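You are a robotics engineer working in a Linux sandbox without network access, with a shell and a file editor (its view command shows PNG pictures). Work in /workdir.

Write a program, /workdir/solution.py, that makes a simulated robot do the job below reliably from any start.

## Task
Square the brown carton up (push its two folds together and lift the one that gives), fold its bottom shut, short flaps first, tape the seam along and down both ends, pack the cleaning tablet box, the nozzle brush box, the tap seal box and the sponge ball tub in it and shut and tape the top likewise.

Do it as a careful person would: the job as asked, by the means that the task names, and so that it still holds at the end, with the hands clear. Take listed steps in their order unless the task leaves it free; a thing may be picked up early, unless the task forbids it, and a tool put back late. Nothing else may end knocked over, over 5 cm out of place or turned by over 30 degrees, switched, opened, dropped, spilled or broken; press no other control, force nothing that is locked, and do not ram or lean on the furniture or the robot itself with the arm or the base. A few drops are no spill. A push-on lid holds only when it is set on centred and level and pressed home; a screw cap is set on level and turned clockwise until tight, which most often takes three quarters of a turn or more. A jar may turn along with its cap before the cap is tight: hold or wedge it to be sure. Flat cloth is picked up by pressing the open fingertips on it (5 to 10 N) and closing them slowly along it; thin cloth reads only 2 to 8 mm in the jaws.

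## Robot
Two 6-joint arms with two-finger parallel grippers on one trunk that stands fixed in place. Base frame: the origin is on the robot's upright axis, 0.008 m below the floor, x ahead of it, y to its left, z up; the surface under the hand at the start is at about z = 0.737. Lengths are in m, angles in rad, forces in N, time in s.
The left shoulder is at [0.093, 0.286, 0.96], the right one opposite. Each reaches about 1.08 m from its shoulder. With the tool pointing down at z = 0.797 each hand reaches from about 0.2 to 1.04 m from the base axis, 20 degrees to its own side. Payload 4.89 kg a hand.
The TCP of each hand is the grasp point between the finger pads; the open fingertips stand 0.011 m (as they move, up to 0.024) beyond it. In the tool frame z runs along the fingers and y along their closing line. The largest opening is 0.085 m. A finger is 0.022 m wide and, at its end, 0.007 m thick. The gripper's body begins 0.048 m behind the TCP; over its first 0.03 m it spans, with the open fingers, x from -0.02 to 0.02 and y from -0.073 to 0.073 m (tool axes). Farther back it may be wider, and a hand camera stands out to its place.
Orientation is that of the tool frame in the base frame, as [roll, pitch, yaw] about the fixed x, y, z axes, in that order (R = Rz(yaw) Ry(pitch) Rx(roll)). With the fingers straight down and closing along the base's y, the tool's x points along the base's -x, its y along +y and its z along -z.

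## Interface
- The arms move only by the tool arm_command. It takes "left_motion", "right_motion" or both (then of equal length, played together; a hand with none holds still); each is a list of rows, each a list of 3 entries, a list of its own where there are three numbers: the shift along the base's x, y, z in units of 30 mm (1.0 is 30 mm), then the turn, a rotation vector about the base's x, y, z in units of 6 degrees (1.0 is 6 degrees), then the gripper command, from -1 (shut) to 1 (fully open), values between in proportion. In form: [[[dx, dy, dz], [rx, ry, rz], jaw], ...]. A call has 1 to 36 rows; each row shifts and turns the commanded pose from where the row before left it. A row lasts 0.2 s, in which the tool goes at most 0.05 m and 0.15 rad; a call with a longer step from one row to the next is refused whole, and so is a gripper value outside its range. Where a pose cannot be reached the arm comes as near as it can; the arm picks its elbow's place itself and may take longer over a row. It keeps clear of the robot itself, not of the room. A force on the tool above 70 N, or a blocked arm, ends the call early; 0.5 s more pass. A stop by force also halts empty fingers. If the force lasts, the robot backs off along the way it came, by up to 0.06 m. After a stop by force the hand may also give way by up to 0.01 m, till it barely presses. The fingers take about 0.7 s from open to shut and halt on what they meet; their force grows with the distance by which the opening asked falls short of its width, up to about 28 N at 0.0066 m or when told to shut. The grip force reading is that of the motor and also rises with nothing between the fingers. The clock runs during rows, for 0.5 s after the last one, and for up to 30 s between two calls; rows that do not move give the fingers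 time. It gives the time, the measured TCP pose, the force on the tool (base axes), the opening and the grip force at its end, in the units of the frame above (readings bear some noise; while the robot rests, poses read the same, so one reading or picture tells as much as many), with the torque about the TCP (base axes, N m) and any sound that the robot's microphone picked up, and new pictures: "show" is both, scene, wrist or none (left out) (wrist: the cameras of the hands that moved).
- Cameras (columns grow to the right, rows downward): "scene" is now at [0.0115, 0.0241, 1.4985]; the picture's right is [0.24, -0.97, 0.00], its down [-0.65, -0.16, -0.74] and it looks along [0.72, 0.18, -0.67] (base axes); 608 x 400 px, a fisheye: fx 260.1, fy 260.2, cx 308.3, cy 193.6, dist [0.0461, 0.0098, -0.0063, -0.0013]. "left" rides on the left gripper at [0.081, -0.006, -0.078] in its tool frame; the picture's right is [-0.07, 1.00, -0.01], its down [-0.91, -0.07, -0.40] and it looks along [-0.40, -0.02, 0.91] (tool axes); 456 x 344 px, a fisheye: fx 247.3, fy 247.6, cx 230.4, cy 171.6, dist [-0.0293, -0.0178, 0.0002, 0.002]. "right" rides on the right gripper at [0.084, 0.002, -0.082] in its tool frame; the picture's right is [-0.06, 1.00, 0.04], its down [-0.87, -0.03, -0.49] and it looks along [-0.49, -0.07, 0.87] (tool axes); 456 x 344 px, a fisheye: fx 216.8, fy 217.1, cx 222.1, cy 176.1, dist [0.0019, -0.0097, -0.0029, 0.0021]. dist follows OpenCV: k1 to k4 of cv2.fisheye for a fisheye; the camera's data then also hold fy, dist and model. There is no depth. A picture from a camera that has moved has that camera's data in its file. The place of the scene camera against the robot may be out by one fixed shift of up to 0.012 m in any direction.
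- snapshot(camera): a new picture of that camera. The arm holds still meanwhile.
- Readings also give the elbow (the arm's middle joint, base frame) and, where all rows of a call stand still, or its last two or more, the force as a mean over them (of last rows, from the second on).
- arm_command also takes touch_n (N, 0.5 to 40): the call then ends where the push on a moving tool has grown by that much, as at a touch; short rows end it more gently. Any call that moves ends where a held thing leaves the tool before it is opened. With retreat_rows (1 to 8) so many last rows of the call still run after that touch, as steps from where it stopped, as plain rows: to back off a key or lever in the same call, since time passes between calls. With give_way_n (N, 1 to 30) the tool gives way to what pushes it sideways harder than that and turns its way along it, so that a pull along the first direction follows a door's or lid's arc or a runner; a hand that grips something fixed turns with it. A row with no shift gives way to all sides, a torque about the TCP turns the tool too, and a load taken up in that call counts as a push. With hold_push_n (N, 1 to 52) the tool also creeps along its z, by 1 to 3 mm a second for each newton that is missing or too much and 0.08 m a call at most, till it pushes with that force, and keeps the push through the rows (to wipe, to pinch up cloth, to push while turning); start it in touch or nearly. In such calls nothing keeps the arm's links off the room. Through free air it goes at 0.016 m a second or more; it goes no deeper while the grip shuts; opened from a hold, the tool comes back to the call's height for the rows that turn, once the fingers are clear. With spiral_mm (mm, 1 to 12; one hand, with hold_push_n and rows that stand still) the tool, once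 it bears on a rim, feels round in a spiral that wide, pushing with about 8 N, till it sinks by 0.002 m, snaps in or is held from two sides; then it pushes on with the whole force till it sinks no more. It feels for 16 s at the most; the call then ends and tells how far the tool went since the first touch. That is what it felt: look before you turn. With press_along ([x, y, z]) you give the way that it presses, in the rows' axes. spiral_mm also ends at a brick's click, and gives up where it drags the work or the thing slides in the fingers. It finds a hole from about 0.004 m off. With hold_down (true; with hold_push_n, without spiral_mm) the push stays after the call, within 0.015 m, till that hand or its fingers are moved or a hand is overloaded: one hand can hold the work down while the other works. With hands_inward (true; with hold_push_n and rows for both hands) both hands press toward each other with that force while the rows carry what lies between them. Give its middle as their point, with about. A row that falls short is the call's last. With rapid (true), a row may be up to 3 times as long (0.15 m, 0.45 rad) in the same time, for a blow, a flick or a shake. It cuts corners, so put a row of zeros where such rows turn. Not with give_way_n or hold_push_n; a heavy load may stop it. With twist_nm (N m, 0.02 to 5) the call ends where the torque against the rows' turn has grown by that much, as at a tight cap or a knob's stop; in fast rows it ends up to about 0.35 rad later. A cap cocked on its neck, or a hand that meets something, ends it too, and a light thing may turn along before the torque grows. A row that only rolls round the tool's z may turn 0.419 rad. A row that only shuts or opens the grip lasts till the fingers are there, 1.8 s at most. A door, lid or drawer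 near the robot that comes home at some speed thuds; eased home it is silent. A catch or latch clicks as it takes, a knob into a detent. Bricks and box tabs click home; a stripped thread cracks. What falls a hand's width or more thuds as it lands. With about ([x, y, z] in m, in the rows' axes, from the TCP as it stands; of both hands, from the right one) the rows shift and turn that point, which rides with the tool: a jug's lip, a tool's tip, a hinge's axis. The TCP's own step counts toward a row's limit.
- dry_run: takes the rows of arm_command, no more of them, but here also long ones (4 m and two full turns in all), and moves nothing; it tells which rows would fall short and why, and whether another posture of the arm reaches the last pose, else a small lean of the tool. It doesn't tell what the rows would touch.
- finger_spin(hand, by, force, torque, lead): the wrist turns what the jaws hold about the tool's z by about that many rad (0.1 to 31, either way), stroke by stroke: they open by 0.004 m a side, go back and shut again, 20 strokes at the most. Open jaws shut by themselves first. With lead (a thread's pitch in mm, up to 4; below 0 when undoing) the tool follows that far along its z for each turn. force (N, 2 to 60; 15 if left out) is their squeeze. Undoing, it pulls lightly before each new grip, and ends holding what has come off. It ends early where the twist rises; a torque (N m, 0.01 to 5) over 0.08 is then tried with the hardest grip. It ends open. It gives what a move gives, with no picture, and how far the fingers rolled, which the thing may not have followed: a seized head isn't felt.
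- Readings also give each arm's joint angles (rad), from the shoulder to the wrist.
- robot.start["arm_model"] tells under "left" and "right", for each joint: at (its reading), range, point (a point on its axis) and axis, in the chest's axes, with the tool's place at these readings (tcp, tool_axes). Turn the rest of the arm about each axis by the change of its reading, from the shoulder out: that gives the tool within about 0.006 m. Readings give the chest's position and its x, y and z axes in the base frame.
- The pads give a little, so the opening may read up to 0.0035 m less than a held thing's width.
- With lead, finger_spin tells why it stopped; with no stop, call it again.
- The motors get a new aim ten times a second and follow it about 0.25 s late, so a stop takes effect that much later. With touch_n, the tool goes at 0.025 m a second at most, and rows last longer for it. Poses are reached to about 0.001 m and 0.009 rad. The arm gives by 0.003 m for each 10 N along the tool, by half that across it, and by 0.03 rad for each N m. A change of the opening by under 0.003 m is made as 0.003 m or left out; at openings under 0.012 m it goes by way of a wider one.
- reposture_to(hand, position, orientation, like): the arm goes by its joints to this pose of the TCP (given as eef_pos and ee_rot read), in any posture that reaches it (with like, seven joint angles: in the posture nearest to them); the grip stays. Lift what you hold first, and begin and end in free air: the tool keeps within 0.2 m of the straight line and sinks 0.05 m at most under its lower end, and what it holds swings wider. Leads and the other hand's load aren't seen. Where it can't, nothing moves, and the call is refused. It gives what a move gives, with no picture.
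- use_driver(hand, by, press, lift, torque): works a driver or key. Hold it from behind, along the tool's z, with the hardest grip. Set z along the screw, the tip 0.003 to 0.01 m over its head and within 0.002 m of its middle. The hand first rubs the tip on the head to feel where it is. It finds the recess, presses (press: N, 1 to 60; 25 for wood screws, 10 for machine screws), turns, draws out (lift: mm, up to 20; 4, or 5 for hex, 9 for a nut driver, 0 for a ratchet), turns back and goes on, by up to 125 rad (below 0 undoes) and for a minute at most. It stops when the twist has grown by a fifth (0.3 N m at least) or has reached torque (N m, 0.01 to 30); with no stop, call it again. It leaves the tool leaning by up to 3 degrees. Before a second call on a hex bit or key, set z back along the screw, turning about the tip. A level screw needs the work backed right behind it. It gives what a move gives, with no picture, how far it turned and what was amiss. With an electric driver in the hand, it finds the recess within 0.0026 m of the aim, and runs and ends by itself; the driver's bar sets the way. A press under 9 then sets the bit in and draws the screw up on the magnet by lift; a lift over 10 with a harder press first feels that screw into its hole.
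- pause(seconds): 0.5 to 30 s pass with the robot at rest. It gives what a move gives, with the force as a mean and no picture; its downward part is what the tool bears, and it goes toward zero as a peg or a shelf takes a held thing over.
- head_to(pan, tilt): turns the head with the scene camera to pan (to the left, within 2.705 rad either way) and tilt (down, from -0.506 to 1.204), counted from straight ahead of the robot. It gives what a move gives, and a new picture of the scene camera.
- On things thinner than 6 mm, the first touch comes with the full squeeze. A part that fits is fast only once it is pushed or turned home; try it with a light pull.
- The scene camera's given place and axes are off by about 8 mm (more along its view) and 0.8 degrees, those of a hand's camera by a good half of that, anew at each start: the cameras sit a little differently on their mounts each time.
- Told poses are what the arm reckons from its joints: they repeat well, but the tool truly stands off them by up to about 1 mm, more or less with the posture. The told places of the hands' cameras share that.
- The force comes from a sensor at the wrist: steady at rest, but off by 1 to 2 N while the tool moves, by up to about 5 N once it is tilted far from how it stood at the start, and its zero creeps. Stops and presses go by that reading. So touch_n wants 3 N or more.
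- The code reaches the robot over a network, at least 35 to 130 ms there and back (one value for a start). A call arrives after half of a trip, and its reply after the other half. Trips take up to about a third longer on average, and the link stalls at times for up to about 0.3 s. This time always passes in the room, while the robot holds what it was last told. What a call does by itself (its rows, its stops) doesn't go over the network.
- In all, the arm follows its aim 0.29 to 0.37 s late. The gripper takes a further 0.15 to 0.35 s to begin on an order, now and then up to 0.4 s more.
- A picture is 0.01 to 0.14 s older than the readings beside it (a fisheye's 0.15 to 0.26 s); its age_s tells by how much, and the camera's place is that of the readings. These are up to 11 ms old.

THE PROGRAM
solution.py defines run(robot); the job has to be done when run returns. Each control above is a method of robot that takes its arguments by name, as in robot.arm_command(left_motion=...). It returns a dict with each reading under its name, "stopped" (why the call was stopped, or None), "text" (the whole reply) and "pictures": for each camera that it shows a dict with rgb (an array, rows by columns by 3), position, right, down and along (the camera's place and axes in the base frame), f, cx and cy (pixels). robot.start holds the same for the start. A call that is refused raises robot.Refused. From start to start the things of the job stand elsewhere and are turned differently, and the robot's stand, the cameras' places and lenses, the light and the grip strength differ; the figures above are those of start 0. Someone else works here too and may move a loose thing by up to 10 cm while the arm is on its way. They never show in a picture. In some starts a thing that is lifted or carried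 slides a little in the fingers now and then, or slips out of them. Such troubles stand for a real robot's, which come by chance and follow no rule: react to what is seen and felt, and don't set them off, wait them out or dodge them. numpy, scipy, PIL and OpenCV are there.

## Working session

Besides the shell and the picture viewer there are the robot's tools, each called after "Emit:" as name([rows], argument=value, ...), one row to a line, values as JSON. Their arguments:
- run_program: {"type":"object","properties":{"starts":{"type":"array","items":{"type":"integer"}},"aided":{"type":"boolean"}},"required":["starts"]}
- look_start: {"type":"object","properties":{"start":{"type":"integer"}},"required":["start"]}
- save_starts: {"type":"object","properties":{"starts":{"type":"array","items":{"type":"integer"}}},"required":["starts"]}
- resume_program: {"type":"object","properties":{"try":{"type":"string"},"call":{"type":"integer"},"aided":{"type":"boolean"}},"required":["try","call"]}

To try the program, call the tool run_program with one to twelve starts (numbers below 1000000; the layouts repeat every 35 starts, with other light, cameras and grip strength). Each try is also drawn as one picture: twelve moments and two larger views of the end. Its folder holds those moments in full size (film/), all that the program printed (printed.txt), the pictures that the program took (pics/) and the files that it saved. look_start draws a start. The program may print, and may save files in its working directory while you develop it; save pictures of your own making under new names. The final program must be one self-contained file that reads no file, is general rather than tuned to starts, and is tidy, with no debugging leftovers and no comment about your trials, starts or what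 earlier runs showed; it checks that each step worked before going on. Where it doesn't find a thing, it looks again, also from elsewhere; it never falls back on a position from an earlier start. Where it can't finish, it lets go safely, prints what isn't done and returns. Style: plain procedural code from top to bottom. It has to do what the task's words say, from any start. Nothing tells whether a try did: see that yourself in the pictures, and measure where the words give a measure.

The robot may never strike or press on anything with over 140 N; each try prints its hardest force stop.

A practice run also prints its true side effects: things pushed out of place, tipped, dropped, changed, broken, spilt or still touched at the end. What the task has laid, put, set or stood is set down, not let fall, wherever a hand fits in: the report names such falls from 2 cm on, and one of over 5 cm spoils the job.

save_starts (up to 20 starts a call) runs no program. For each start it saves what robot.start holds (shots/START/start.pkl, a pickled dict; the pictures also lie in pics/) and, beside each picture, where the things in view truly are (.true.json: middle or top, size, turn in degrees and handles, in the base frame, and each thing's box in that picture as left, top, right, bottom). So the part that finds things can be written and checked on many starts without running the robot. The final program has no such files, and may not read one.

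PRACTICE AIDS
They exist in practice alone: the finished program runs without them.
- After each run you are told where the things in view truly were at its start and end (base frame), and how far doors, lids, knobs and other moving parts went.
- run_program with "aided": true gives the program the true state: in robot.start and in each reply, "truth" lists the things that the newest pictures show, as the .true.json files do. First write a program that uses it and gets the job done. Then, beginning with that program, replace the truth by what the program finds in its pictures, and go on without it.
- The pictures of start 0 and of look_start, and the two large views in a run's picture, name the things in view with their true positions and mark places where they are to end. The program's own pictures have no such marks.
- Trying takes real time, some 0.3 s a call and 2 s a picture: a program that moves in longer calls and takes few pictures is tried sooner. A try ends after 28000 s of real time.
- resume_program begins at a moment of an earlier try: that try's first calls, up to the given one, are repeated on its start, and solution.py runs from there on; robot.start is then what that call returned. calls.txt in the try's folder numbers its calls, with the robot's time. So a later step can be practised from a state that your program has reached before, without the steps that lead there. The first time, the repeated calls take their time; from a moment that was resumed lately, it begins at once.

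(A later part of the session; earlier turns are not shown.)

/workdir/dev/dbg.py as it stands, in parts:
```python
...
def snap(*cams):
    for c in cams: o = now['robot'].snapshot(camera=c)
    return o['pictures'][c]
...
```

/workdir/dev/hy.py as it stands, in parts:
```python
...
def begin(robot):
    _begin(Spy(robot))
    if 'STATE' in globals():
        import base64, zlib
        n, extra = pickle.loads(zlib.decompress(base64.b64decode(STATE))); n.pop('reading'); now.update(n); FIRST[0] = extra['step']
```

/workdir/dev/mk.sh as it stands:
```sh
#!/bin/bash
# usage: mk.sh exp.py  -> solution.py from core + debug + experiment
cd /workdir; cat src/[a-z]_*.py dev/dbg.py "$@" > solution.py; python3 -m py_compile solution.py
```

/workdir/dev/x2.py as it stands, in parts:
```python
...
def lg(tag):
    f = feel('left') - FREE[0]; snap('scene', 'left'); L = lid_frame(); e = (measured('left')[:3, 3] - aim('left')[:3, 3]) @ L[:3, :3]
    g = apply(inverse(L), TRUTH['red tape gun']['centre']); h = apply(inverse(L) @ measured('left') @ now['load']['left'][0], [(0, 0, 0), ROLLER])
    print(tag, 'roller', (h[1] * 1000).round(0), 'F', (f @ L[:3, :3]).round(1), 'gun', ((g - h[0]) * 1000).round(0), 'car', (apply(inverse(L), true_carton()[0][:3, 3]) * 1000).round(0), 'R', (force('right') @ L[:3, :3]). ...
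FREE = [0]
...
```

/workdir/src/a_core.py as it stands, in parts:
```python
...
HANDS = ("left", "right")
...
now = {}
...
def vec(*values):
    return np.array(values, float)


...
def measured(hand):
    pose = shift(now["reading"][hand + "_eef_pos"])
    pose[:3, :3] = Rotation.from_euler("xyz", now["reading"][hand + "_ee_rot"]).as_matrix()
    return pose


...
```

```bash
cd /workdir && cat dev/dbg.py | head -80
```

```text
# ---------------------------------------------------------------- development helpers
import pickle, time, re
np.set_printoptions(precision=4, suppress=True, linewidth=200)
TRUTH = {}
LOG = []
class Spy:
    def __init__(s, r):
        s.r = r; s.start = r.start; s.Refused = r.Refused; s.n = 0; s.note(r.start)
    def note(s, o):
        for t in o.get('truth') or []:
            TRUTH[t['name'].replace('brown carton ', '')] = dict(t, n=s.n)
    def __getattr__(s, k):
        f = getattr(s.r, k)
        def g(**kw):
            o = f(**kw); s.n += 1; s.note(o); now['heard'] = now.get('heard', '') + ''.join(re.findall('heard:.*', o['text']))
            if o.get('stopped') and 'touch_n' not in kw and 'left the tool' not in o['stopped']: print('  [%d] STOP' % s.n, o['stopped'])
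            ex = [l for l in o['text'].split('\n') if l and not l.startswith(('clock', 'left_', 'right_', 'chest', 'head', 'left joints', 'right joints', 'taken', 'stops so far', 'stopped', 'hardest'))]
            ex = [l for l in ex if set(l.replace(',', '').split()) not in ({'heard:', 'rip'}, {'heard:', 'snap'})]
            if ex and VERBOSE: print('  [%d]' % s.n, ex)
            if k == 'pause' and kw['seconds'] > 1 and 'K' in now and 'pictures' in o: st('paused'); snap('scene'); angles()
            return o
        return g
VERBOSE = True
def st(tag='', *hands):
    K = now.get('K', np.eye(4)); R = K[:3, :3]
    f = lambda v, n: ' '.join('%.*f' % (n, x) for x in v)
    print('[%d]' % now['robot'].n, tag, *['%s p(%s) e(%s) F(%s) w%.1f' % (h[0].upper(), f((inverse(K) @ measured(h))[:3, 3] * 1000, 0), f((measured(h)[:3, 3] - aim(h)[:3, 3]) @ R * 1000, 0), f(force(h) @ R, 1), opening(h) * 1000) for h in hands or HANDS])
def snap(*cams):
    for c in cams: o = now['robot'].snapshot(camera=c)
    return o['pictures'][c]
def angles():
    n = now['robot'].n
    print('     ', *['%s%s=%.0f' % (k[0], k.split()[1][0].upper(), t['now']) for k, t in sorted(TRUTH.items(), key=lambda kv: kv[0].split()[::-1]) if 'now' in t and t['n'] == n])
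def go(h, *poses, **kw):
    return play({h: list(poses)}, **kw)
_play = play
def play(routes, *a, **kw):
    if 'table' in now:
        steps = fill_in(now['aim'], {h: routes.get(h, [aim(h)]) for h in HANDS}, 0.03, 0.1); B = {}; msg = []
        for h in HANDS:
            P = np.array(steps[h]); q, left = solve_joints(h, P)
            m, r = B[h] = body_balls(h, P, q, now['gap'][h], now['load'][h])
            if h not in routes: continue
            v = dict(part=(box_distance(m, now['table'], PARTITION_LOW, PARTITION_HIGH) - r).min(), wall=(box_distance(m, *furniture()[2]) - r).min(), body=min((box_distance(m, *b) - r).min() for b in furniture()[3:]), reach=left.min(), lim=np.minimum(q - JOINT_LOW, JOINT_HIGH - q).min() / 10, sing=np.abs(q[:, 4]).min() / 10,
                     tab=(box_distance(m, now['table'], vec(0, 0, -.04), vec(.8, .84, 0)) - r)[:, r > 0.012].min() + 0.01)
            msg += ['%s %s %.3f' % (h, k, x) for k, x in v.items() if x < dict(tab=0, lim=0, reach=0).get(k, .008)]
        d = (np.linalg.norm(B['left'][0][:, :, None] - B['right'][0][:, None], axis=-1) - B['left'][1][:, None] - B['right'][1]).min()
        if d < 0.012: msg.append('arms %.3f' % d)
        if msg: print('  [%d] model:' % (now['robot'].n + 1), msg, sys._getframe(1).f_code.co_name, sys._getframe(1).f_lineno)
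        if any(('part -' in m or 'wall -' in m or 'arms -' in m) and float(m.split()[-1]) < -.006 for m in msg): raise RuntimeError('model')
    why = _play(routes, *a, **kw)
    if 'leant' in now['reading']['text'] and STRICT: snap('scene'); raise RuntimeError('stop')
    return why
STRICT = True
def setup(robot, s=None):
    robot = Spy(robot); begin(robot)
    if s is not None:
        t = TABLES[str(s % 35)]; now['table'] = shift(t[:3]) @ turn(Z, math.degrees(t[3]))
    return robot
def flat_frame(s):
    top, yaw = INSIDE[str(s % 35)]
    K = shift(top) @ turn(Z, yaw) @ shift(0, 0.0445, 0); K[2, 3] = now['table'][2, 3]
    return K
def tipped(point, z, xh, gap):
    return frame(vec(*point), z, xh) @ shift(0, 0, -fingertip(gap))
def lean(d, deg):
    return -Z * math.cos(math.radians(deg)) - unit(d) * math.sin(math.radians(deg))
TABLES = {'0': [0.3971, -0.1174, 0.737, -0.574], '1': [0.1795, -0.1913, 0.732, -0.7181], '2': [0.2553, -0.1841, 0.723, -0.5247], '3': [0.3803, -0.1112, 0.723, -0.5769], '4': [0.2602, -0.2275, 0.723, -0.7255], '5': [0.2716, -0.1065, 0.737, -0.1473], '6': [0.2298, -0.1985, 0.725, -0.9491], '7': [0.2277, -0.2143, 0.724, -0.8893], '8': [0.2347, -0.1251, 0.734, -0.753], '9': [0.1938, -0.213, 0.737, -0.763], '10': [0.286, -0.0743, 0.739, -0.0461], '11': [0.2152, -0.1882, 0.723, -0.9996], '12': [0.3216, -0.1723, 0.734, -0.6546], '13': [0.2105, -0.2098, 0.727, -1.0269], '14': [0.2708, -0.2571, 0.74, -0.7073], '15': [0.2171, -0.1781, 0.724, -0.8871], '16': [0.2946, -0.2062, 0.731, -0.8476], '17': [0.1966, -0.2346, 0.728, -0.9862], '18': [0.1642, -0.2398, 0.74, -0.9989], '19': [0.1874, -0.1153, 0.731, -0.728], '20': [0.2144, -0.2405, 0.725, -0.9378], '21': [0.2177, -0.1769, 0.724, -0.8218], '22': [0.2377, -0.3778, 0.728, -0.5292], '23': [0.2472, -0.2716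, 0.723, -0.7588], '24': [0.2862, -0.1772, 0.732, -0.6731], '25': [0.2233, -0.2108, 0.728, -0.9422], '26': [0.3267, -0.1929, 0.736, -0.7019], '27': [0.2134, -0.2583, 0.724, -0.6861], '28': [0.2189, -0.1739, 0.732, -0.8191], '29': [0.2813, -0.0659, 0.726, -0.5448], '30': [0.2963, -0.2706, 0.733, -0.6729], '31': [0.2404, -0.2447, 0.731, -0.73], '32': [0.2506, -0.1781, 0.735, -0.8418], '33': [0.167, -0.163, 0.723, -0.6902], '34': [0.2711, -0.2069, 0.734, -0.5443]}
INSIDE = {'0': ([0.724, 0.173, 0.816], -110.0), '1': ([0.545, 0.128, 0.81], -125.0), '2': ([0.699, 0.149, 0.802], -122.0), '3': ([0.704, 0.207, 0.801], -124.0), '4': ([0.669, 0.006, 0.801], -151.0), '5': ([0.588, 0.356, 0.816], -111.0), '6': ([0.709, -0.024, 0.803], -164.0), '7': ([0.745, -0.065, 0.802], -144.0), '8': ([0.646, 0.09, 0.813], -108.0), '9': ([0.604, 0.047, 0.816], -134.0), '10': ([0.436, 0.393, 0.817], -93.0), '11': ([0.736, -0.106, 0.801], -163.0), '12': ([0.686, 0.042, 0.812], -76.0), '13': ([0.664, -0.068, 0.806], -159.0), '14': ([0.676, 0.048, 0.818], -142.0), '15': ([0.622, 0.045, 0.803], -123.0), '16': ([0.73, 0.002, 0.81], -166.0), '17': ([0.634, -0.158, 0.807], -64.0), '18': ([0.636, -0.143, 0.818], -130.0), '19': ([0.628, 0.194, 0.809], -108.0), '20': ([0.583, -0.052, 0.804], -131.0), '21': ([0.671, 0.03, 0.802], -133.0), '22': ([0.518, -0.078, 0.807], -117.0), '23': ([0.705, -0.044, 0.801], -126.0), '24': ([0.661, 0.12, 0.811], -133.0), '25': ([0.687, -0.034, 0.807], -143.0), '26': ([0.707, 0.083, 0.815], -132.0), '27': ([0.547, -0.086, 0.802], -44.0), '28': ([0.683, 0.03, 0.81], -132.0), '29': ([0.63, 0.285, 0.805], -134.0), '30': ([0.668, 0.016, 0.812], -129.0), '31': ([0.592, -0.001, 0.81], -113.0), '32': ([0.698, 0.077, 0.814], -143.0), '33': ([0.67, 0.084, 0.801], 180.0), '34': ([0.637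, 0.14, 0.813], -115.0)}
GUNS = {'0': ([0.659, -0.168, 0.766], -2.0), '1': ([0.412, -0.263, 0.761], 18.0), '2': ([0.504, -0.163, 0.752], -22.0), '3': ([0.583, -0.136, 0.752], 18.0), '4': ([0.57, -0.328, 0.752], -7.0), '5': ([0.501, 0.025, 0.766], -57.0), '6': ([0.408, -0.291, 0.754], -56.0), '7': ([0.464, -0.308, 0.753], -54.0), '8': ([0.522, -0.249, 0.763], -69.0), '9': ([0.4, -0.286, 0.766], 9.0), '10': ([0.469, 0.046, 0.768], -31.0), '11': ([0.455, -0.377, 0.752], -33.0), '12': ([0.6, -0.266, 0.763], -25.0), '13': ([0.462, -0.371, 0.756], -25.0), '14': ([0.501, -0.317, 0.769], -1.0), '15': ([0.486, -0.338, 0.753], 4.0), '16': ([0.544, -0.27, 0.76], -67.0), '17': ([0.456, -0.294, 0.757], -93.0), '18': ([0.434, -0.408, 0.769], -47.0), '19': ([0.463, -0.197, 0.76], 33.0), '20': ([0.477, -0.411, 0.754], -35.0), '21': ([0.439, -0.276, 0.753], -41.0), '22': ([0.48, -0.425, 0.757], -30.0), '23': ([0.537, -0.362, 0.752], -51.0), '24': ([0.477, -0.25, 0.761], 11.0), '25': ([0.408, -0.338, 0.757], -54.0), '26': ([0.532, -0.207, 0.765], -34.0), '27': ([0.472, -0.358, 0.753], -50.0), '28': ([0.483, -0.264, 0.761], -17.0), '29': ([0.546, -0.096, 0.755], -16.0), '30': ([0.488, -0.347, 0.762], 20.0), '31': ([0.497, -0.314, 0.76], -41.0), '32': ([0.475, -0.269, 0.764], -6.0), '33': ([0.378, -0.204, 0.752], -5.0), '34': ([0.546, -0.235, 0.763], 17.0)}
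def true_K():
    """Carton frame (origin on the outer face of the front wall) from the newest truth."""
    n = max(t['n'] for t in TRUTH.values()); T = {k: t for k, t in TRUTH.items() if t['n'] == n and 'pivot' in t}
    th = next((t['now'] if k != 'back wall' else 180 - t['now'] for k, t in T.items() if 'wall' in k), 90)
    c, s = math.cos(math.radians(th)), math.sin(math.radians(th)); d = vec(c, 0, s); o = vec(0, 0, .0035); nr = vec(s, 0, -c)
    M = {'left wall': o - .11 * X + .075 * d - .00175 * nr, 'right wall': o + .11 * X + .075 * d + .00175 * nr, 'back wall': o + .15 * d + .00175 * Z, 'front wall': o / 2}
    a, b = [], []
    for k, t in T.items():
        w = k.split()
```

```bash
cd /workdir && sed -n 283,325p runs/085_start19/calls.txt | cut -c1-200; echo; cat runs/085_start19/printed.txt | cut -c1-400; ls runs/085_start19 runs/085_start19/film | head -40
```

```text
283 831.4 s arm_command
284 832.5 s pause
285 832.6 s snapshot
286 832.7 s snapshot
287 832.8 s snapshot
288 837.3 s arm_command
289 838.4 s pause
290 838.5 s snapshot
291 838.6 s snapshot
292 838.8 s snapshot
293 840.3 s pause
294 842.6 s arm_command
295 843.8 s pause
296 847.0 s arm_command
297 848.1 s pause
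298 849.1 s arm_command
299 850.3 s pause
300 851.3 s arm_command
301 852.4 s pause
302 853.5 s arm_command
303 854.6 s pause
304 855.6 s arm_command
305 856.7 s pause
306 858.5 s arm_command
307 859.8 s arm_command
308 861.0 s arm_command
309 869.4 s arm_command
310 877.4 s arm_command
311 879.0 s arm_command
312 887.0 s arm_command
313 890.9 s arm_command
314 893.3 s arm_command
315 894.7 s arm_command
316 903.2 s arm_command
317 911.1 s arm_command
318 919.3 s arm_command
319 922.5 s arm_command
320 931.6 s arm_command
321 939.6 s arm_command
322 947.5 s arm_command
323 950.0 s arm_command
324 952.0 s arm_command
325 954.0 s arm_command

S0@1   L11 lea 0.25
  L11 tap 0.49
table 0.7306 S1@57 S2@58 S3@71 S4@125 S5@145 S6@190   way left 0.035 None 1.9s [0.78 0.63 2.29 3.62 1.21 2.74] [ 0.38 -0.35  2.37  2.39  0.84 -1.04] [0.009 0.017] [43 58]
  tape -0.36 -0.3 0.49 rip 10 snap 1
[266] L36 <lambda>/tape_seam/check_tape Trouble while taping the bottom: the tape does not lie along the seam and down both ends
  tape -0.06 -0.03 -0.01 rip 3 snap 1
  L43 car 0.12
  L45 car 0.61 moved(379 8 -74|180) ERR(0 -1 -75|180)
[344] L45 <lambda>/tape_seam/check_tape Trouble while taping the bottom: the tape does not lie along the seam and down both ends
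  plan clamp_and_move  -0.188@0/9 lrock=-57 llean=20 lcame=1 rrock=-1 rlean=26 rcame=1 | 0l.reach=-0.188@0
[347] L45 <lambda>/tape_seam/stand_up/slide_carton/clamp_and_move/choose Trouble while taping the bottom: there is no room to clamp the carton
  plan clamp_and_move  -0.188@0/9 lrock=-57 llean=20 lcame=1 rrock=-1 rlean=26 rcame=1 | 0l.reach=-0.188@0
[350] L45 <lambda>/tape_seam/stand_up/slide_carton/clamp_and_move/choose Trouble while taping the bottom: there is no room to clamp the carton
Not done: taping the bottom, turning the carton over, packing the goods, folding the top, taping the top, putting the tape gun back, taking the hands away
runs/085_start19:
calls.txt
film
film.png
look001.pkl
look002.pkl
look003.pkl
look004.pkl
look005.pkl
look006.pkl
look007.pkl
look008.pkl
look009.pkl
look010.pkl
look011.pkl
look012.pkl
look013.pkl
look014.pkl
look015.pkl
look016.pkl
look017.pkl
look018.pkl
look019.pkl
look020.pkl
look021.pkl
look022.pkl
look023.pkl
look024.pkl
look025.pkl
look026.pkl
look027.pkl
look028.pkl
look029.pkl
look030.pkl
look031.pkl
look032.pkl
look033.pkl
look034.pkl
look035.pkl
look036.pkl
```

```bash
cd /workdir && sed -n 286,335p runs/087_start19/calls.txt | cut -c1-200
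```

```text
286 832.7 s snapshot
287 832.8 s snapshot
288 837.3 s arm_command
289 840.8 s pause
290 841.0 s snapshot
291 841.1 s snapshot
292 841.2 s snapshot
293 842.8 s pause
294 845.0 s arm_command
295 846.1 s pause
296 847.2 s pause
297 847.4 s snapshot
298 847.5 s snapshot
299 850.7 s arm_command
300 851.8 s pause
301 851.9 s snapshot
302 852.0 s snapshot
303 853.1 s pause
304 854.1 s arm_command
305 855.3 s pause
306 856.4 s pause
307 856.5 s snapshot
308 856.6 s snapshot
309 858.4 s arm_command
310 859.5 s pause
311 859.6 s snapshot
312 859.8 s snapshot
313 861.6 s arm_command
314 862.8 s arm_command
315 871.5 s arm_command
316 877.1 s arm_command
317 878.7 s arm_command
318 879.8 s pause
319 880.0 s snapshot
320 880.1 s snapshot
321 888.1 s arm_command
322 892.0 s arm_command
323 893.1 s pause
324 893.2 s snapshot
325 893.3 s snapshot
326 895.7 s arm_command
327 896.9 s pause
328 897.0 s snapshot
329 897.1 s snapshot
```

```bash
cd /workdir && cat > dev/x4.py <<'E'
def run(robot):
    begin(robot); now['aim'] = {h: measured(h) for h in HANDS}; FREE[0] = vec(0, 0, -4.4)
    lg('now'); snap('scene', 'left', 'right')
E
dev/mk.sh dev/hy.py dev/x2.py dev/x4.py dev/state.py
```

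```text
(no output)
```

Emit:
resume_program(try="085_start19", call=297, aided=true)

```text
start 19: the program ran to its end; ended at 850 s after 6 calls; force stops 0; side effects: parcel back bottom is still touched; parcel front bottom is still touched; parcel gun is still touched; picture: runs/088_start19/film.png
truly, at the start (base frame, m): brown carton middle [0.67, 0.18, 0.733], turned -108.0 degrees; cleaning tablet box middle [0.821, 0.021, 0.746], turned 38.0 degrees; brown carton inside top [0.628, 0.194, 0.809], turned -108.0 degrees; nozzle brush box middle [0.852, 0.255, 0.743], turned 136.0 degrees; tap seal box middle [0.948, 0.225, 0.743], turned -84.0 degrees; sponge ball tub middle [0.807, 0.361, 0.75], turned 94.0 degrees; red tape gun middle [0.463, -0.197, 0.76], turned 33.0 degrees; brown carton left bottom flap middle [0.6, 0.24, 0.739], turned to 0.0 degrees (shut 90.0, open 0.0); brown carton back wall middle [0.624, 0.038, 0.742], turned to 178.0 degrees (shut 90.0, open 0.0); brown carton back bottom flap middle [0.539, 0.065, 0.742], turned to 0.0 degrees (shut 90.0, open 0.0); brown carton left wall middle [0.681, 0.214, 0.739], turned to 2.0 degrees (shut 90.0, open 0.0); brown carton back top flap middle [0.708, 0.01, 0.742], turned to 0.0 degrees (shut 90.0, open 0.0); brown carton front bottom flap middle [0.585, 0.208, 0.733], turned to 0.0 degrees (shut 90.0, open 0.0); brown carton left top flap middle [0.762, 0.187, 0.739], turned to 0.0 degrees (shut 90.0, open 0.0); brown carton front top flap middle [0.754, 0.153, 0.733], turned to 0.0 degrees (shut 90.0, open 0.0)
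truly, at the end (base frame, m): brown carton middle [0.481, -0.061, 0.857], turned 2.0 degrees; cleaning tablet box middle [0.821, 0.021, 0.746], turned 38.0 degrees; brown carton inside top [0.479, 0.016, 0.902], turned 2.0 degrees; nozzle brush box middle [0.852, 0.255, 0.743], turned 136.0 degrees; sponge ball tub middle [0.807, 0.361, 0.75], turned 94.0 degrees; brown carton right bottom flap middle [0.553, 0.018, 0.903], turned to 91.7 degrees (shut 90.0, open 0.0); brown carton front bottom flap middle [0.48, -0.023, 0.908], turned to 90.4 degrees (shut 90.0, open 0.0); brown carton back bottom flap middle [0.478, 0.055, 0.908], turned to 90.4 degrees (shut 90.0, open 0.0); red tape gun middle [0.316, 0.012, 1.061], turned 97.0 degrees; brown carton right wall middle [0.591, 0.019, 0.857], turned to 89.7 degrees (shut 90.0, open 0.0); brown carton back wall middle [0.477, 0.093, 0.857], turned to 90.3 degrees (shut 90.0, open 0.0); brown carton left bottom flap middle [0.406, 0.014, 0.903], turned to 91.9 degrees (shut 90.0, open 0.0); brown carton left wall middle [0.367, 0.013, 0.857], turned to 89.7 degrees (shut 90.0, open 0.0); brown carton back top flap middle [0.477, 0.091, 0.768], turned to 2.6 degrees (shut 90.0, open 0.0); brown carton left top flap middle [0.367, 0.013, 0.772], turned to 0.0 degrees (shut 90.0, open 0.0)
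truly, parts that move: brown carton left bottom flap turns from 90 (shut) to 0 (open) degrees: 0 at the start, 0 to 91.9 on the way, 91.9 at the end; brown carton back wall turns from 90 (shut) to 0 (open) degrees: 178 at the start, 90.3 to 178 on the way, 90.3 at the end; brown carton back bottom flap turns from 90 (shut) to 0 (open) degrees: 0 at the start, 0 to 90.4 on the way, 90.4 at the end; brown carton left wall turns from 90 (shut) to 0 (open) degrees: 2 at the start, 2 to 89.7 on the way, 89.7 at the end; brown carton back top flap turns from 90 (shut) to 0 (open) degrees: 0 at the start, 0 to 2.6 on the way, 2.6 at the end; brown carton front bottom flap turns from 90 (shut) to 0 (open) degrees: 0 at the start, 0 to 90.4 on the way, 90.4 at the end; brown carton left top flap turns from 90 (shut) to 0 (open) degrees: 0 at the start, 0 to 0 on the way, 0 at the end; brown carton front top flap turns from 90 (shut) to 0 (open) degrees: 0 at the start, 0 to 0 on the way, 0 at the end
now roller [110.  -2.  10.] F [-0.2  1.5  3.3] gun [ 2.  0. -1.] car [ -0.  -2. -53.] R [-0.  1. 14.]
```

Emit:
resume_program(try="085_start19", call=311, aided=true)

```text
start 19: the program ran to its end; ended at 881 s after 6 calls; force stops 0; side effects: parcel gun is still touched; picture: runs/089_start19/film.png
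truly, at the start (base frame, m): brown carton middle [0.67, 0.18, 0.733], turned -108.0 degrees; cleaning tablet box middle [0.821, 0.021, 0.746], turned 38.0 degrees; brown carton inside top [0.628, 0.194, 0.809], turned -108.0 degrees; nozzle brush box middle [0.852, 0.255, 0.743], turned 136.0 degrees; tap seal box middle [0.948, 0.225, 0.743], turned -84.0 degrees; sponge ball tub middle [0.807, 0.361, 0.75], turned 94.0 degrees; red tape gun middle [0.463, -0.197, 0.76], turned 33.0 degrees; brown carton left bottom flap middle [0.6, 0.24, 0.739], turned to 0.0 degrees (shut 90.0, open 0.0); brown carton back wall middle [0.624, 0.038, 0.742], turned to 178.0 degrees (shut 90.0, open 0.0); brown carton back bottom flap middle [0.539, 0.065, 0.742], turned to 0.0 degrees (shut 90.0, open 0.0); brown carton left wall middle [0.681, 0.214, 0.739], turned to 2.0 degrees (shut 90.0, open 0.0); brown carton back top flap middle [0.708, 0.01, 0.742], turned to 0.0 degrees (shut 90.0, open 0.0); brown carton front bottom flap middle [0.585, 0.208, 0.733], turned to 0.0 degrees (shut 90.0, open 0.0); brown carton left top flap middle [0.762, 0.187, 0.739], turned to 0.0 degrees (shut 90.0, open 0.0); brown carton front top flap middle [0.754, 0.153, 0.733], turned to 0.0 degrees (shut 90.0, open 0.0)
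truly, at the end (base frame, m): brown carton middle [0.648, -0.06, 0.857], turned -1.0 degrees; brown carton inside top [0.65, 0.017, 0.902], turned -1.0 degrees; sponge ball tub middle [0.807, 0.361, 0.75], turned 94.0 degrees; red tape gun middle [0.363, 0.017, 1.054], turned 79.0 degrees; brown carton left wall middle [0.539, 0.019, 0.857], turned to 89.7 degrees (shut 90.0, open 0.0); brown carton left bottom flap middle [0.577, 0.018, 0.903], turned to 91.9 degrees (shut 90.0, open 0.0); brown carton left top flap middle [0.539, 0.019, 0.772], turned to 0.0 degrees (shut 90.0, open 0.0); brown carton front bottom flap middle [0.649, -0.022, 0.908], turned to 90.4 degrees (shut 90.0, open 0.0); brown carton back bottom flap middle [0.652, 0.055, 0.908], turned to 90.4 degrees (shut 90.0, open 0.0); brown carton front top flap middle [0.648, -0.061, 0.768], turned to -1.3 degrees (shut 90.0, open 0.0); brown carton back wall middle [0.653, 0.094, 0.857], turned to 90.3 degrees (shut 90.0, open 0.0); brown carton back top flap middle [0.652, 0.093, 0.768], turned to 1.4 degrees (shut 90.0, open 0.0); brown carton right wall middle [0.762, 0.014, 0.857], turned to 89.7 degrees (shut 90.0, open 0.0)
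truly, parts that move: brown carton left bottom flap turns from 90 (shut) to 0 (open) degrees: 0 at the start, 0 to 91.9 on the way, 91.9 at the end; brown carton back wall turns from 90 (shut) to 0 (open) degrees: 178 at the start, 90.3 to 178 on the way, 90.3 at the end; brown carton back bottom flap turns from 90 (shut) to 0 (open) degrees: 0 at the start, 0 to 90.4 on the way, 90.4 at the end; brown carton left wall turns from 90 (shut) to 0 (open) degrees: 2 at the start, 2 to 89.8 on the way, 89.7 at the end; brown carton back top flap turns from 90 (shut) to 0 (open) degrees: 0 at the start, 0 to 3 on the way, 1.4 at the end; brown carton front bottom flap turns from 90 (shut) to 0 (open) degrees: 0 at the start, 0 to 90.4 on the way, 90.4 at the end; brown carton left top flap turns from 90 (shut) to 0 (open) degrees: 0 at the start, 0 to 0 on the way, 0 at the end; brown carton front top flap turns from 90 (shut) to 0 (open) degrees: 0 at the start, -1.3 to 0 on the way, -1.3 at the end
now roller [63. -2.  4.] F [-1.   1.3  2. ] gun [ 2. -4. -2.] car [-172.    1.  -53.] R [ 1. -0.  3.]
```

Emit:
resume_program(try="085_start19", call=308, aided=true)

```text
start 19: the program ran to its end; ended at 863 s after 6 calls; force stops 0; side effects: parcel gun is still touched; picture: runs/090_start19/film.png
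truly, at the start (base frame, m): brown carton middle [0.67, 0.18, 0.733], turned -108.0 degrees; cleaning tablet box middle [0.821, 0.021, 0.746], turned 38.0 degrees; brown carton inside top [0.628, 0.194, 0.809], turned -108.0 degrees; nozzle brush box middle [0.852, 0.255, 0.743], turned 136.0 degrees; tap seal box middle [0.948, 0.225, 0.743], turned -84.0 degrees; sponge ball tub middle [0.807, 0.361, 0.75], turned 94.0 degrees; red tape gun middle [0.463, -0.197, 0.76], turned 33.0 degrees; brown carton left bottom flap middle [0.6, 0.24, 0.739], turned to 0.0 degrees (shut 90.0, open 0.0); brown carton back wall middle [0.624, 0.038, 0.742], turned to 178.0 degrees (shut 90.0, open 0.0); brown carton back bottom flap middle [0.539, 0.065, 0.742], turned to 0.0 degrees (shut 90.0, open 0.0); brown carton left wall middle [0.681, 0.214, 0.739], turned to 2.0 degrees (shut 90.0, open 0.0); brown carton back top flap middle [0.708, 0.01, 0.742], turned to 0.0 degrees (shut 90.0, open 0.0); brown carton front bottom flap middle [0.585, 0.208, 0.733], turned to 0.0 degrees (shut 90.0, open 0.0); brown carton left top flap middle [0.762, 0.187, 0.739], turned to 0.0 degrees (shut 90.0, open 0.0); brown carton front top flap middle [0.754, 0.153, 0.733], turned to 0.0 degrees (shut 90.0, open 0.0)
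truly, at the end (base frame, m): brown carton middle [0.648, -0.06, 0.857], turned -1.0 degrees; brown carton inside top [0.65, 0.017, 0.902], turned -1.0 degrees; sponge ball tub middle [0.807, 0.361, 0.75], turned 94.0 degrees; brown carton left bottom flap middle [0.577, 0.018, 0.903], turned to 91.9 degrees (shut 90.0, open 0.0); red tape gun middle [0.363, 0.017, 1.054], turned 79.0 degrees; brown carton left wall middle [0.539, 0.019, 0.857], turned to 89.7 degrees (shut 90.0, open 0.0); brown carton front bottom flap middle [0.649, -0.022, 0.908], turned to 90.4 degrees (shut 90.0, open 0.0); brown carton back bottom flap middle [0.652, 0.055, 0.908], turned to 90.4 degrees (shut 90.0, open 0.0); brown carton back wall middle [0.653, 0.094, 0.857], turned to 90.3 degrees (shut 90.0, open 0.0); brown carton left top flap middle [0.539, 0.019, 0.772], turned to 0.0 degrees (shut 90.0, open 0.0); brown carton back top flap middle [0.652, 0.093, 0.768], turned to 1.4 degrees (shut 90.0, open 0.0)
truly, parts that move: brown carton left bottom flap turns from 90 (shut) to 0 (open) degrees: 0 at the start, 0 to 91.9 on the way, 91.9 at the end; brown carton back wall turns from 90 (shut) to 0 (open) degrees: 178 at the start, 90.3 to 178 on the way, 90.3 at the end; brown carton back bottom flap turns from 90 (shut) to 0 (open) degrees: 0 at the start, 0 to 90.4 on the way, 90.4 at the end; brown carton left wall turns from 90 (shut) to 0 (open) degrees: 2 at the start, 2 to 89.8 on the way, 89.7 at the end; brown carton back top flap turns from 90 (shut) to 0 (open) degrees: 0 at the start, 0 to 3 on the way, 1.4 at the end; brown carton front bottom flap turns from 90 (shut) to 0 (open) degrees: 0 at the start, 0 to 90.4 on the way, 90.4 at the end; brown carton left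 top flap turns from 90 (shut) to 0 (open) degrees: 0 at the start, 0 to 0 on the way, 0 at the end; brown carton front top flap turns from 90 (shut) to 0 (open) degrees: 0 at the start, 0 to 0 on the way, 0 at the end
now roller [63. -2.  4.] F [-0.9  1.7  2. ] gun [ 2. -4. -2.] car [-172.    1.  -53.] R [ 0. -0. -2.]
```

Emit:
resume_program(try="085_start19", call=306, aided=true)

```text
start 19: the program ran to its end; ended at 860 s after 6 calls; force stops 0; side effects: parcel back bottom is still touched; parcel front bottom is still touched; parcel gun is still touched; picture: runs/091_start19/film.png
truly, at the start (base frame, m): brown carton middle [0.67, 0.18, 0.733], turned -108.0 degrees; cleaning tablet box middle [0.821, 0.021, 0.746], turned 38.0 degrees; brown carton inside top [0.628, 0.194, 0.809], turned -108.0 degrees; nozzle brush box middle [0.852, 0.255, 0.743], turned 136.0 degrees; tap seal box middle [0.948, 0.225, 0.743], turned -84.0 degrees; sponge ball tub middle [0.807, 0.361, 0.75], turned 94.0 degrees; red tape gun middle [0.463, -0.197, 0.76], turned 33.0 degrees; brown carton left bottom flap middle [0.6, 0.24, 0.739], turned to 0.0 degrees (shut 90.0, open 0.0); brown carton back wall middle [0.624, 0.038, 0.742], turned to 178.0 degrees (shut 90.0, open 0.0); brown carton back bottom flap middle [0.539, 0.065, 0.742], turned to 0.0 degrees (shut 90.0, open 0.0); brown carton left wall middle [0.681, 0.214, 0.739], turned to 2.0 degrees (shut 90.0, open 0.0); brown carton back top flap middle [0.708, 0.01, 0.742], turned to 0.0 degrees (shut 90.0, open 0.0); brown carton front bottom flap middle [0.585, 0.208, 0.733], turned to 0.0 degrees (shut 90.0, open 0.0); brown carton left top flap middle [0.762, 0.187, 0.739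], turned to 0.0 degrees (shut 90.0, open 0.0); brown carton front top flap middle [0.754, 0.153, 0.733], turned to 0.0 degrees (shut 90.0, open 0.0)
truly, at the end (base frame, m): brown carton middle [0.481, -0.06, 0.857], turned 2.0 degrees; cleaning tablet box middle [0.821, 0.021, 0.746], turned 38.0 degrees; brown carton inside top [0.479, 0.017, 0.902], turned 2.0 degrees; nozzle brush box middle [0.852, 0.255, 0.743], turned 136.0 degrees; sponge ball tub middle [0.807, 0.361, 0.75], turned 94.0 degrees; brown carton right bottom flap middle [0.553, 0.019, 0.903], turned to 91.7 degrees (shut 90.0, open 0.0); brown carton front bottom flap middle [0.48, -0.022, 0.908], turned to 90.4 degrees (shut 90.0, open 0.0); brown carton back bottom flap middle [0.479, 0.055, 0.908], turned to 90.4 degrees (shut 90.0, open 0.0); red tape gun middle [0.345, 0.011, 1.066], turned 168.0 degrees; brown carton right wall middle [0.591, 0.02, 0.857], turned to 89.7 degrees (shut 90.0, open 0.0); brown carton back wall middle [0.478, 0.093, 0.857], turned to 90.3 degrees (shut 90.0, open 0.0); brown carton left bottom flap middle [0.406, 0.015, 0.903], turned to 91.9 degrees (shut 90.0, open 0.0); brown carton left wall middle [0.368, 0.014, 0.857], turned to 89.8 degrees (shut 90.0, open 0.0); brown carton back top flap middle [0.478, 0.091, 0.768], turned to 3.0 degrees (shut 90.0, open 0.0); brown carton left top flap middle [0.368, 0.014, 0.772], turned to 0.0 degrees (shut 90.0, open 0.0)
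truly, parts that move: brown carton left bottom flap turns from 90 (shut) to 0 (open) degrees: 0 at the start, 0 to 91.9 on the way, 91.9 at the end; brown carton back wall turns from 90 (shut) to 0 (open) degrees: 178 at the start, 90.3 to 178 on the way, 90.3 at the end; brown carton back bottom flap turns from 90 (shut) to 0 (open) degrees: 0 at the start, 0 to 90.4 on the way, 90.4 at the end; brown carton left wall turns from 90 (shut) to 0 (open) degrees: 2 at the start, 2 to 89.8 on the way, 89.8 at the end; brown carton back top flap turns from 90 (shut) to 0 (open) degrees: 0 at the start, 0 to 3 on the way, 3 at the end; brown carton front bottom flap turns from 90 (shut) to 0 (open) degrees: 0 at the start, 0 to 90.4 on the way, 90.4 at the end; brown carton left top flap turns from 90 (shut) to 0 (open) degrees: 0 at the start, 0 to 0 on the way, 0 at the end; brown carton front top flap turns from 90 (shut) to 0 (open) degrees: 0 at the start, 0 to 0 on the way, 0 at the end
now roller [80.  1.  7.] F [ 9.4  3.  16.9] gun [12. -0.  3.] car [ -1.  -3. -54.] R [-2. -0. 13.]
```

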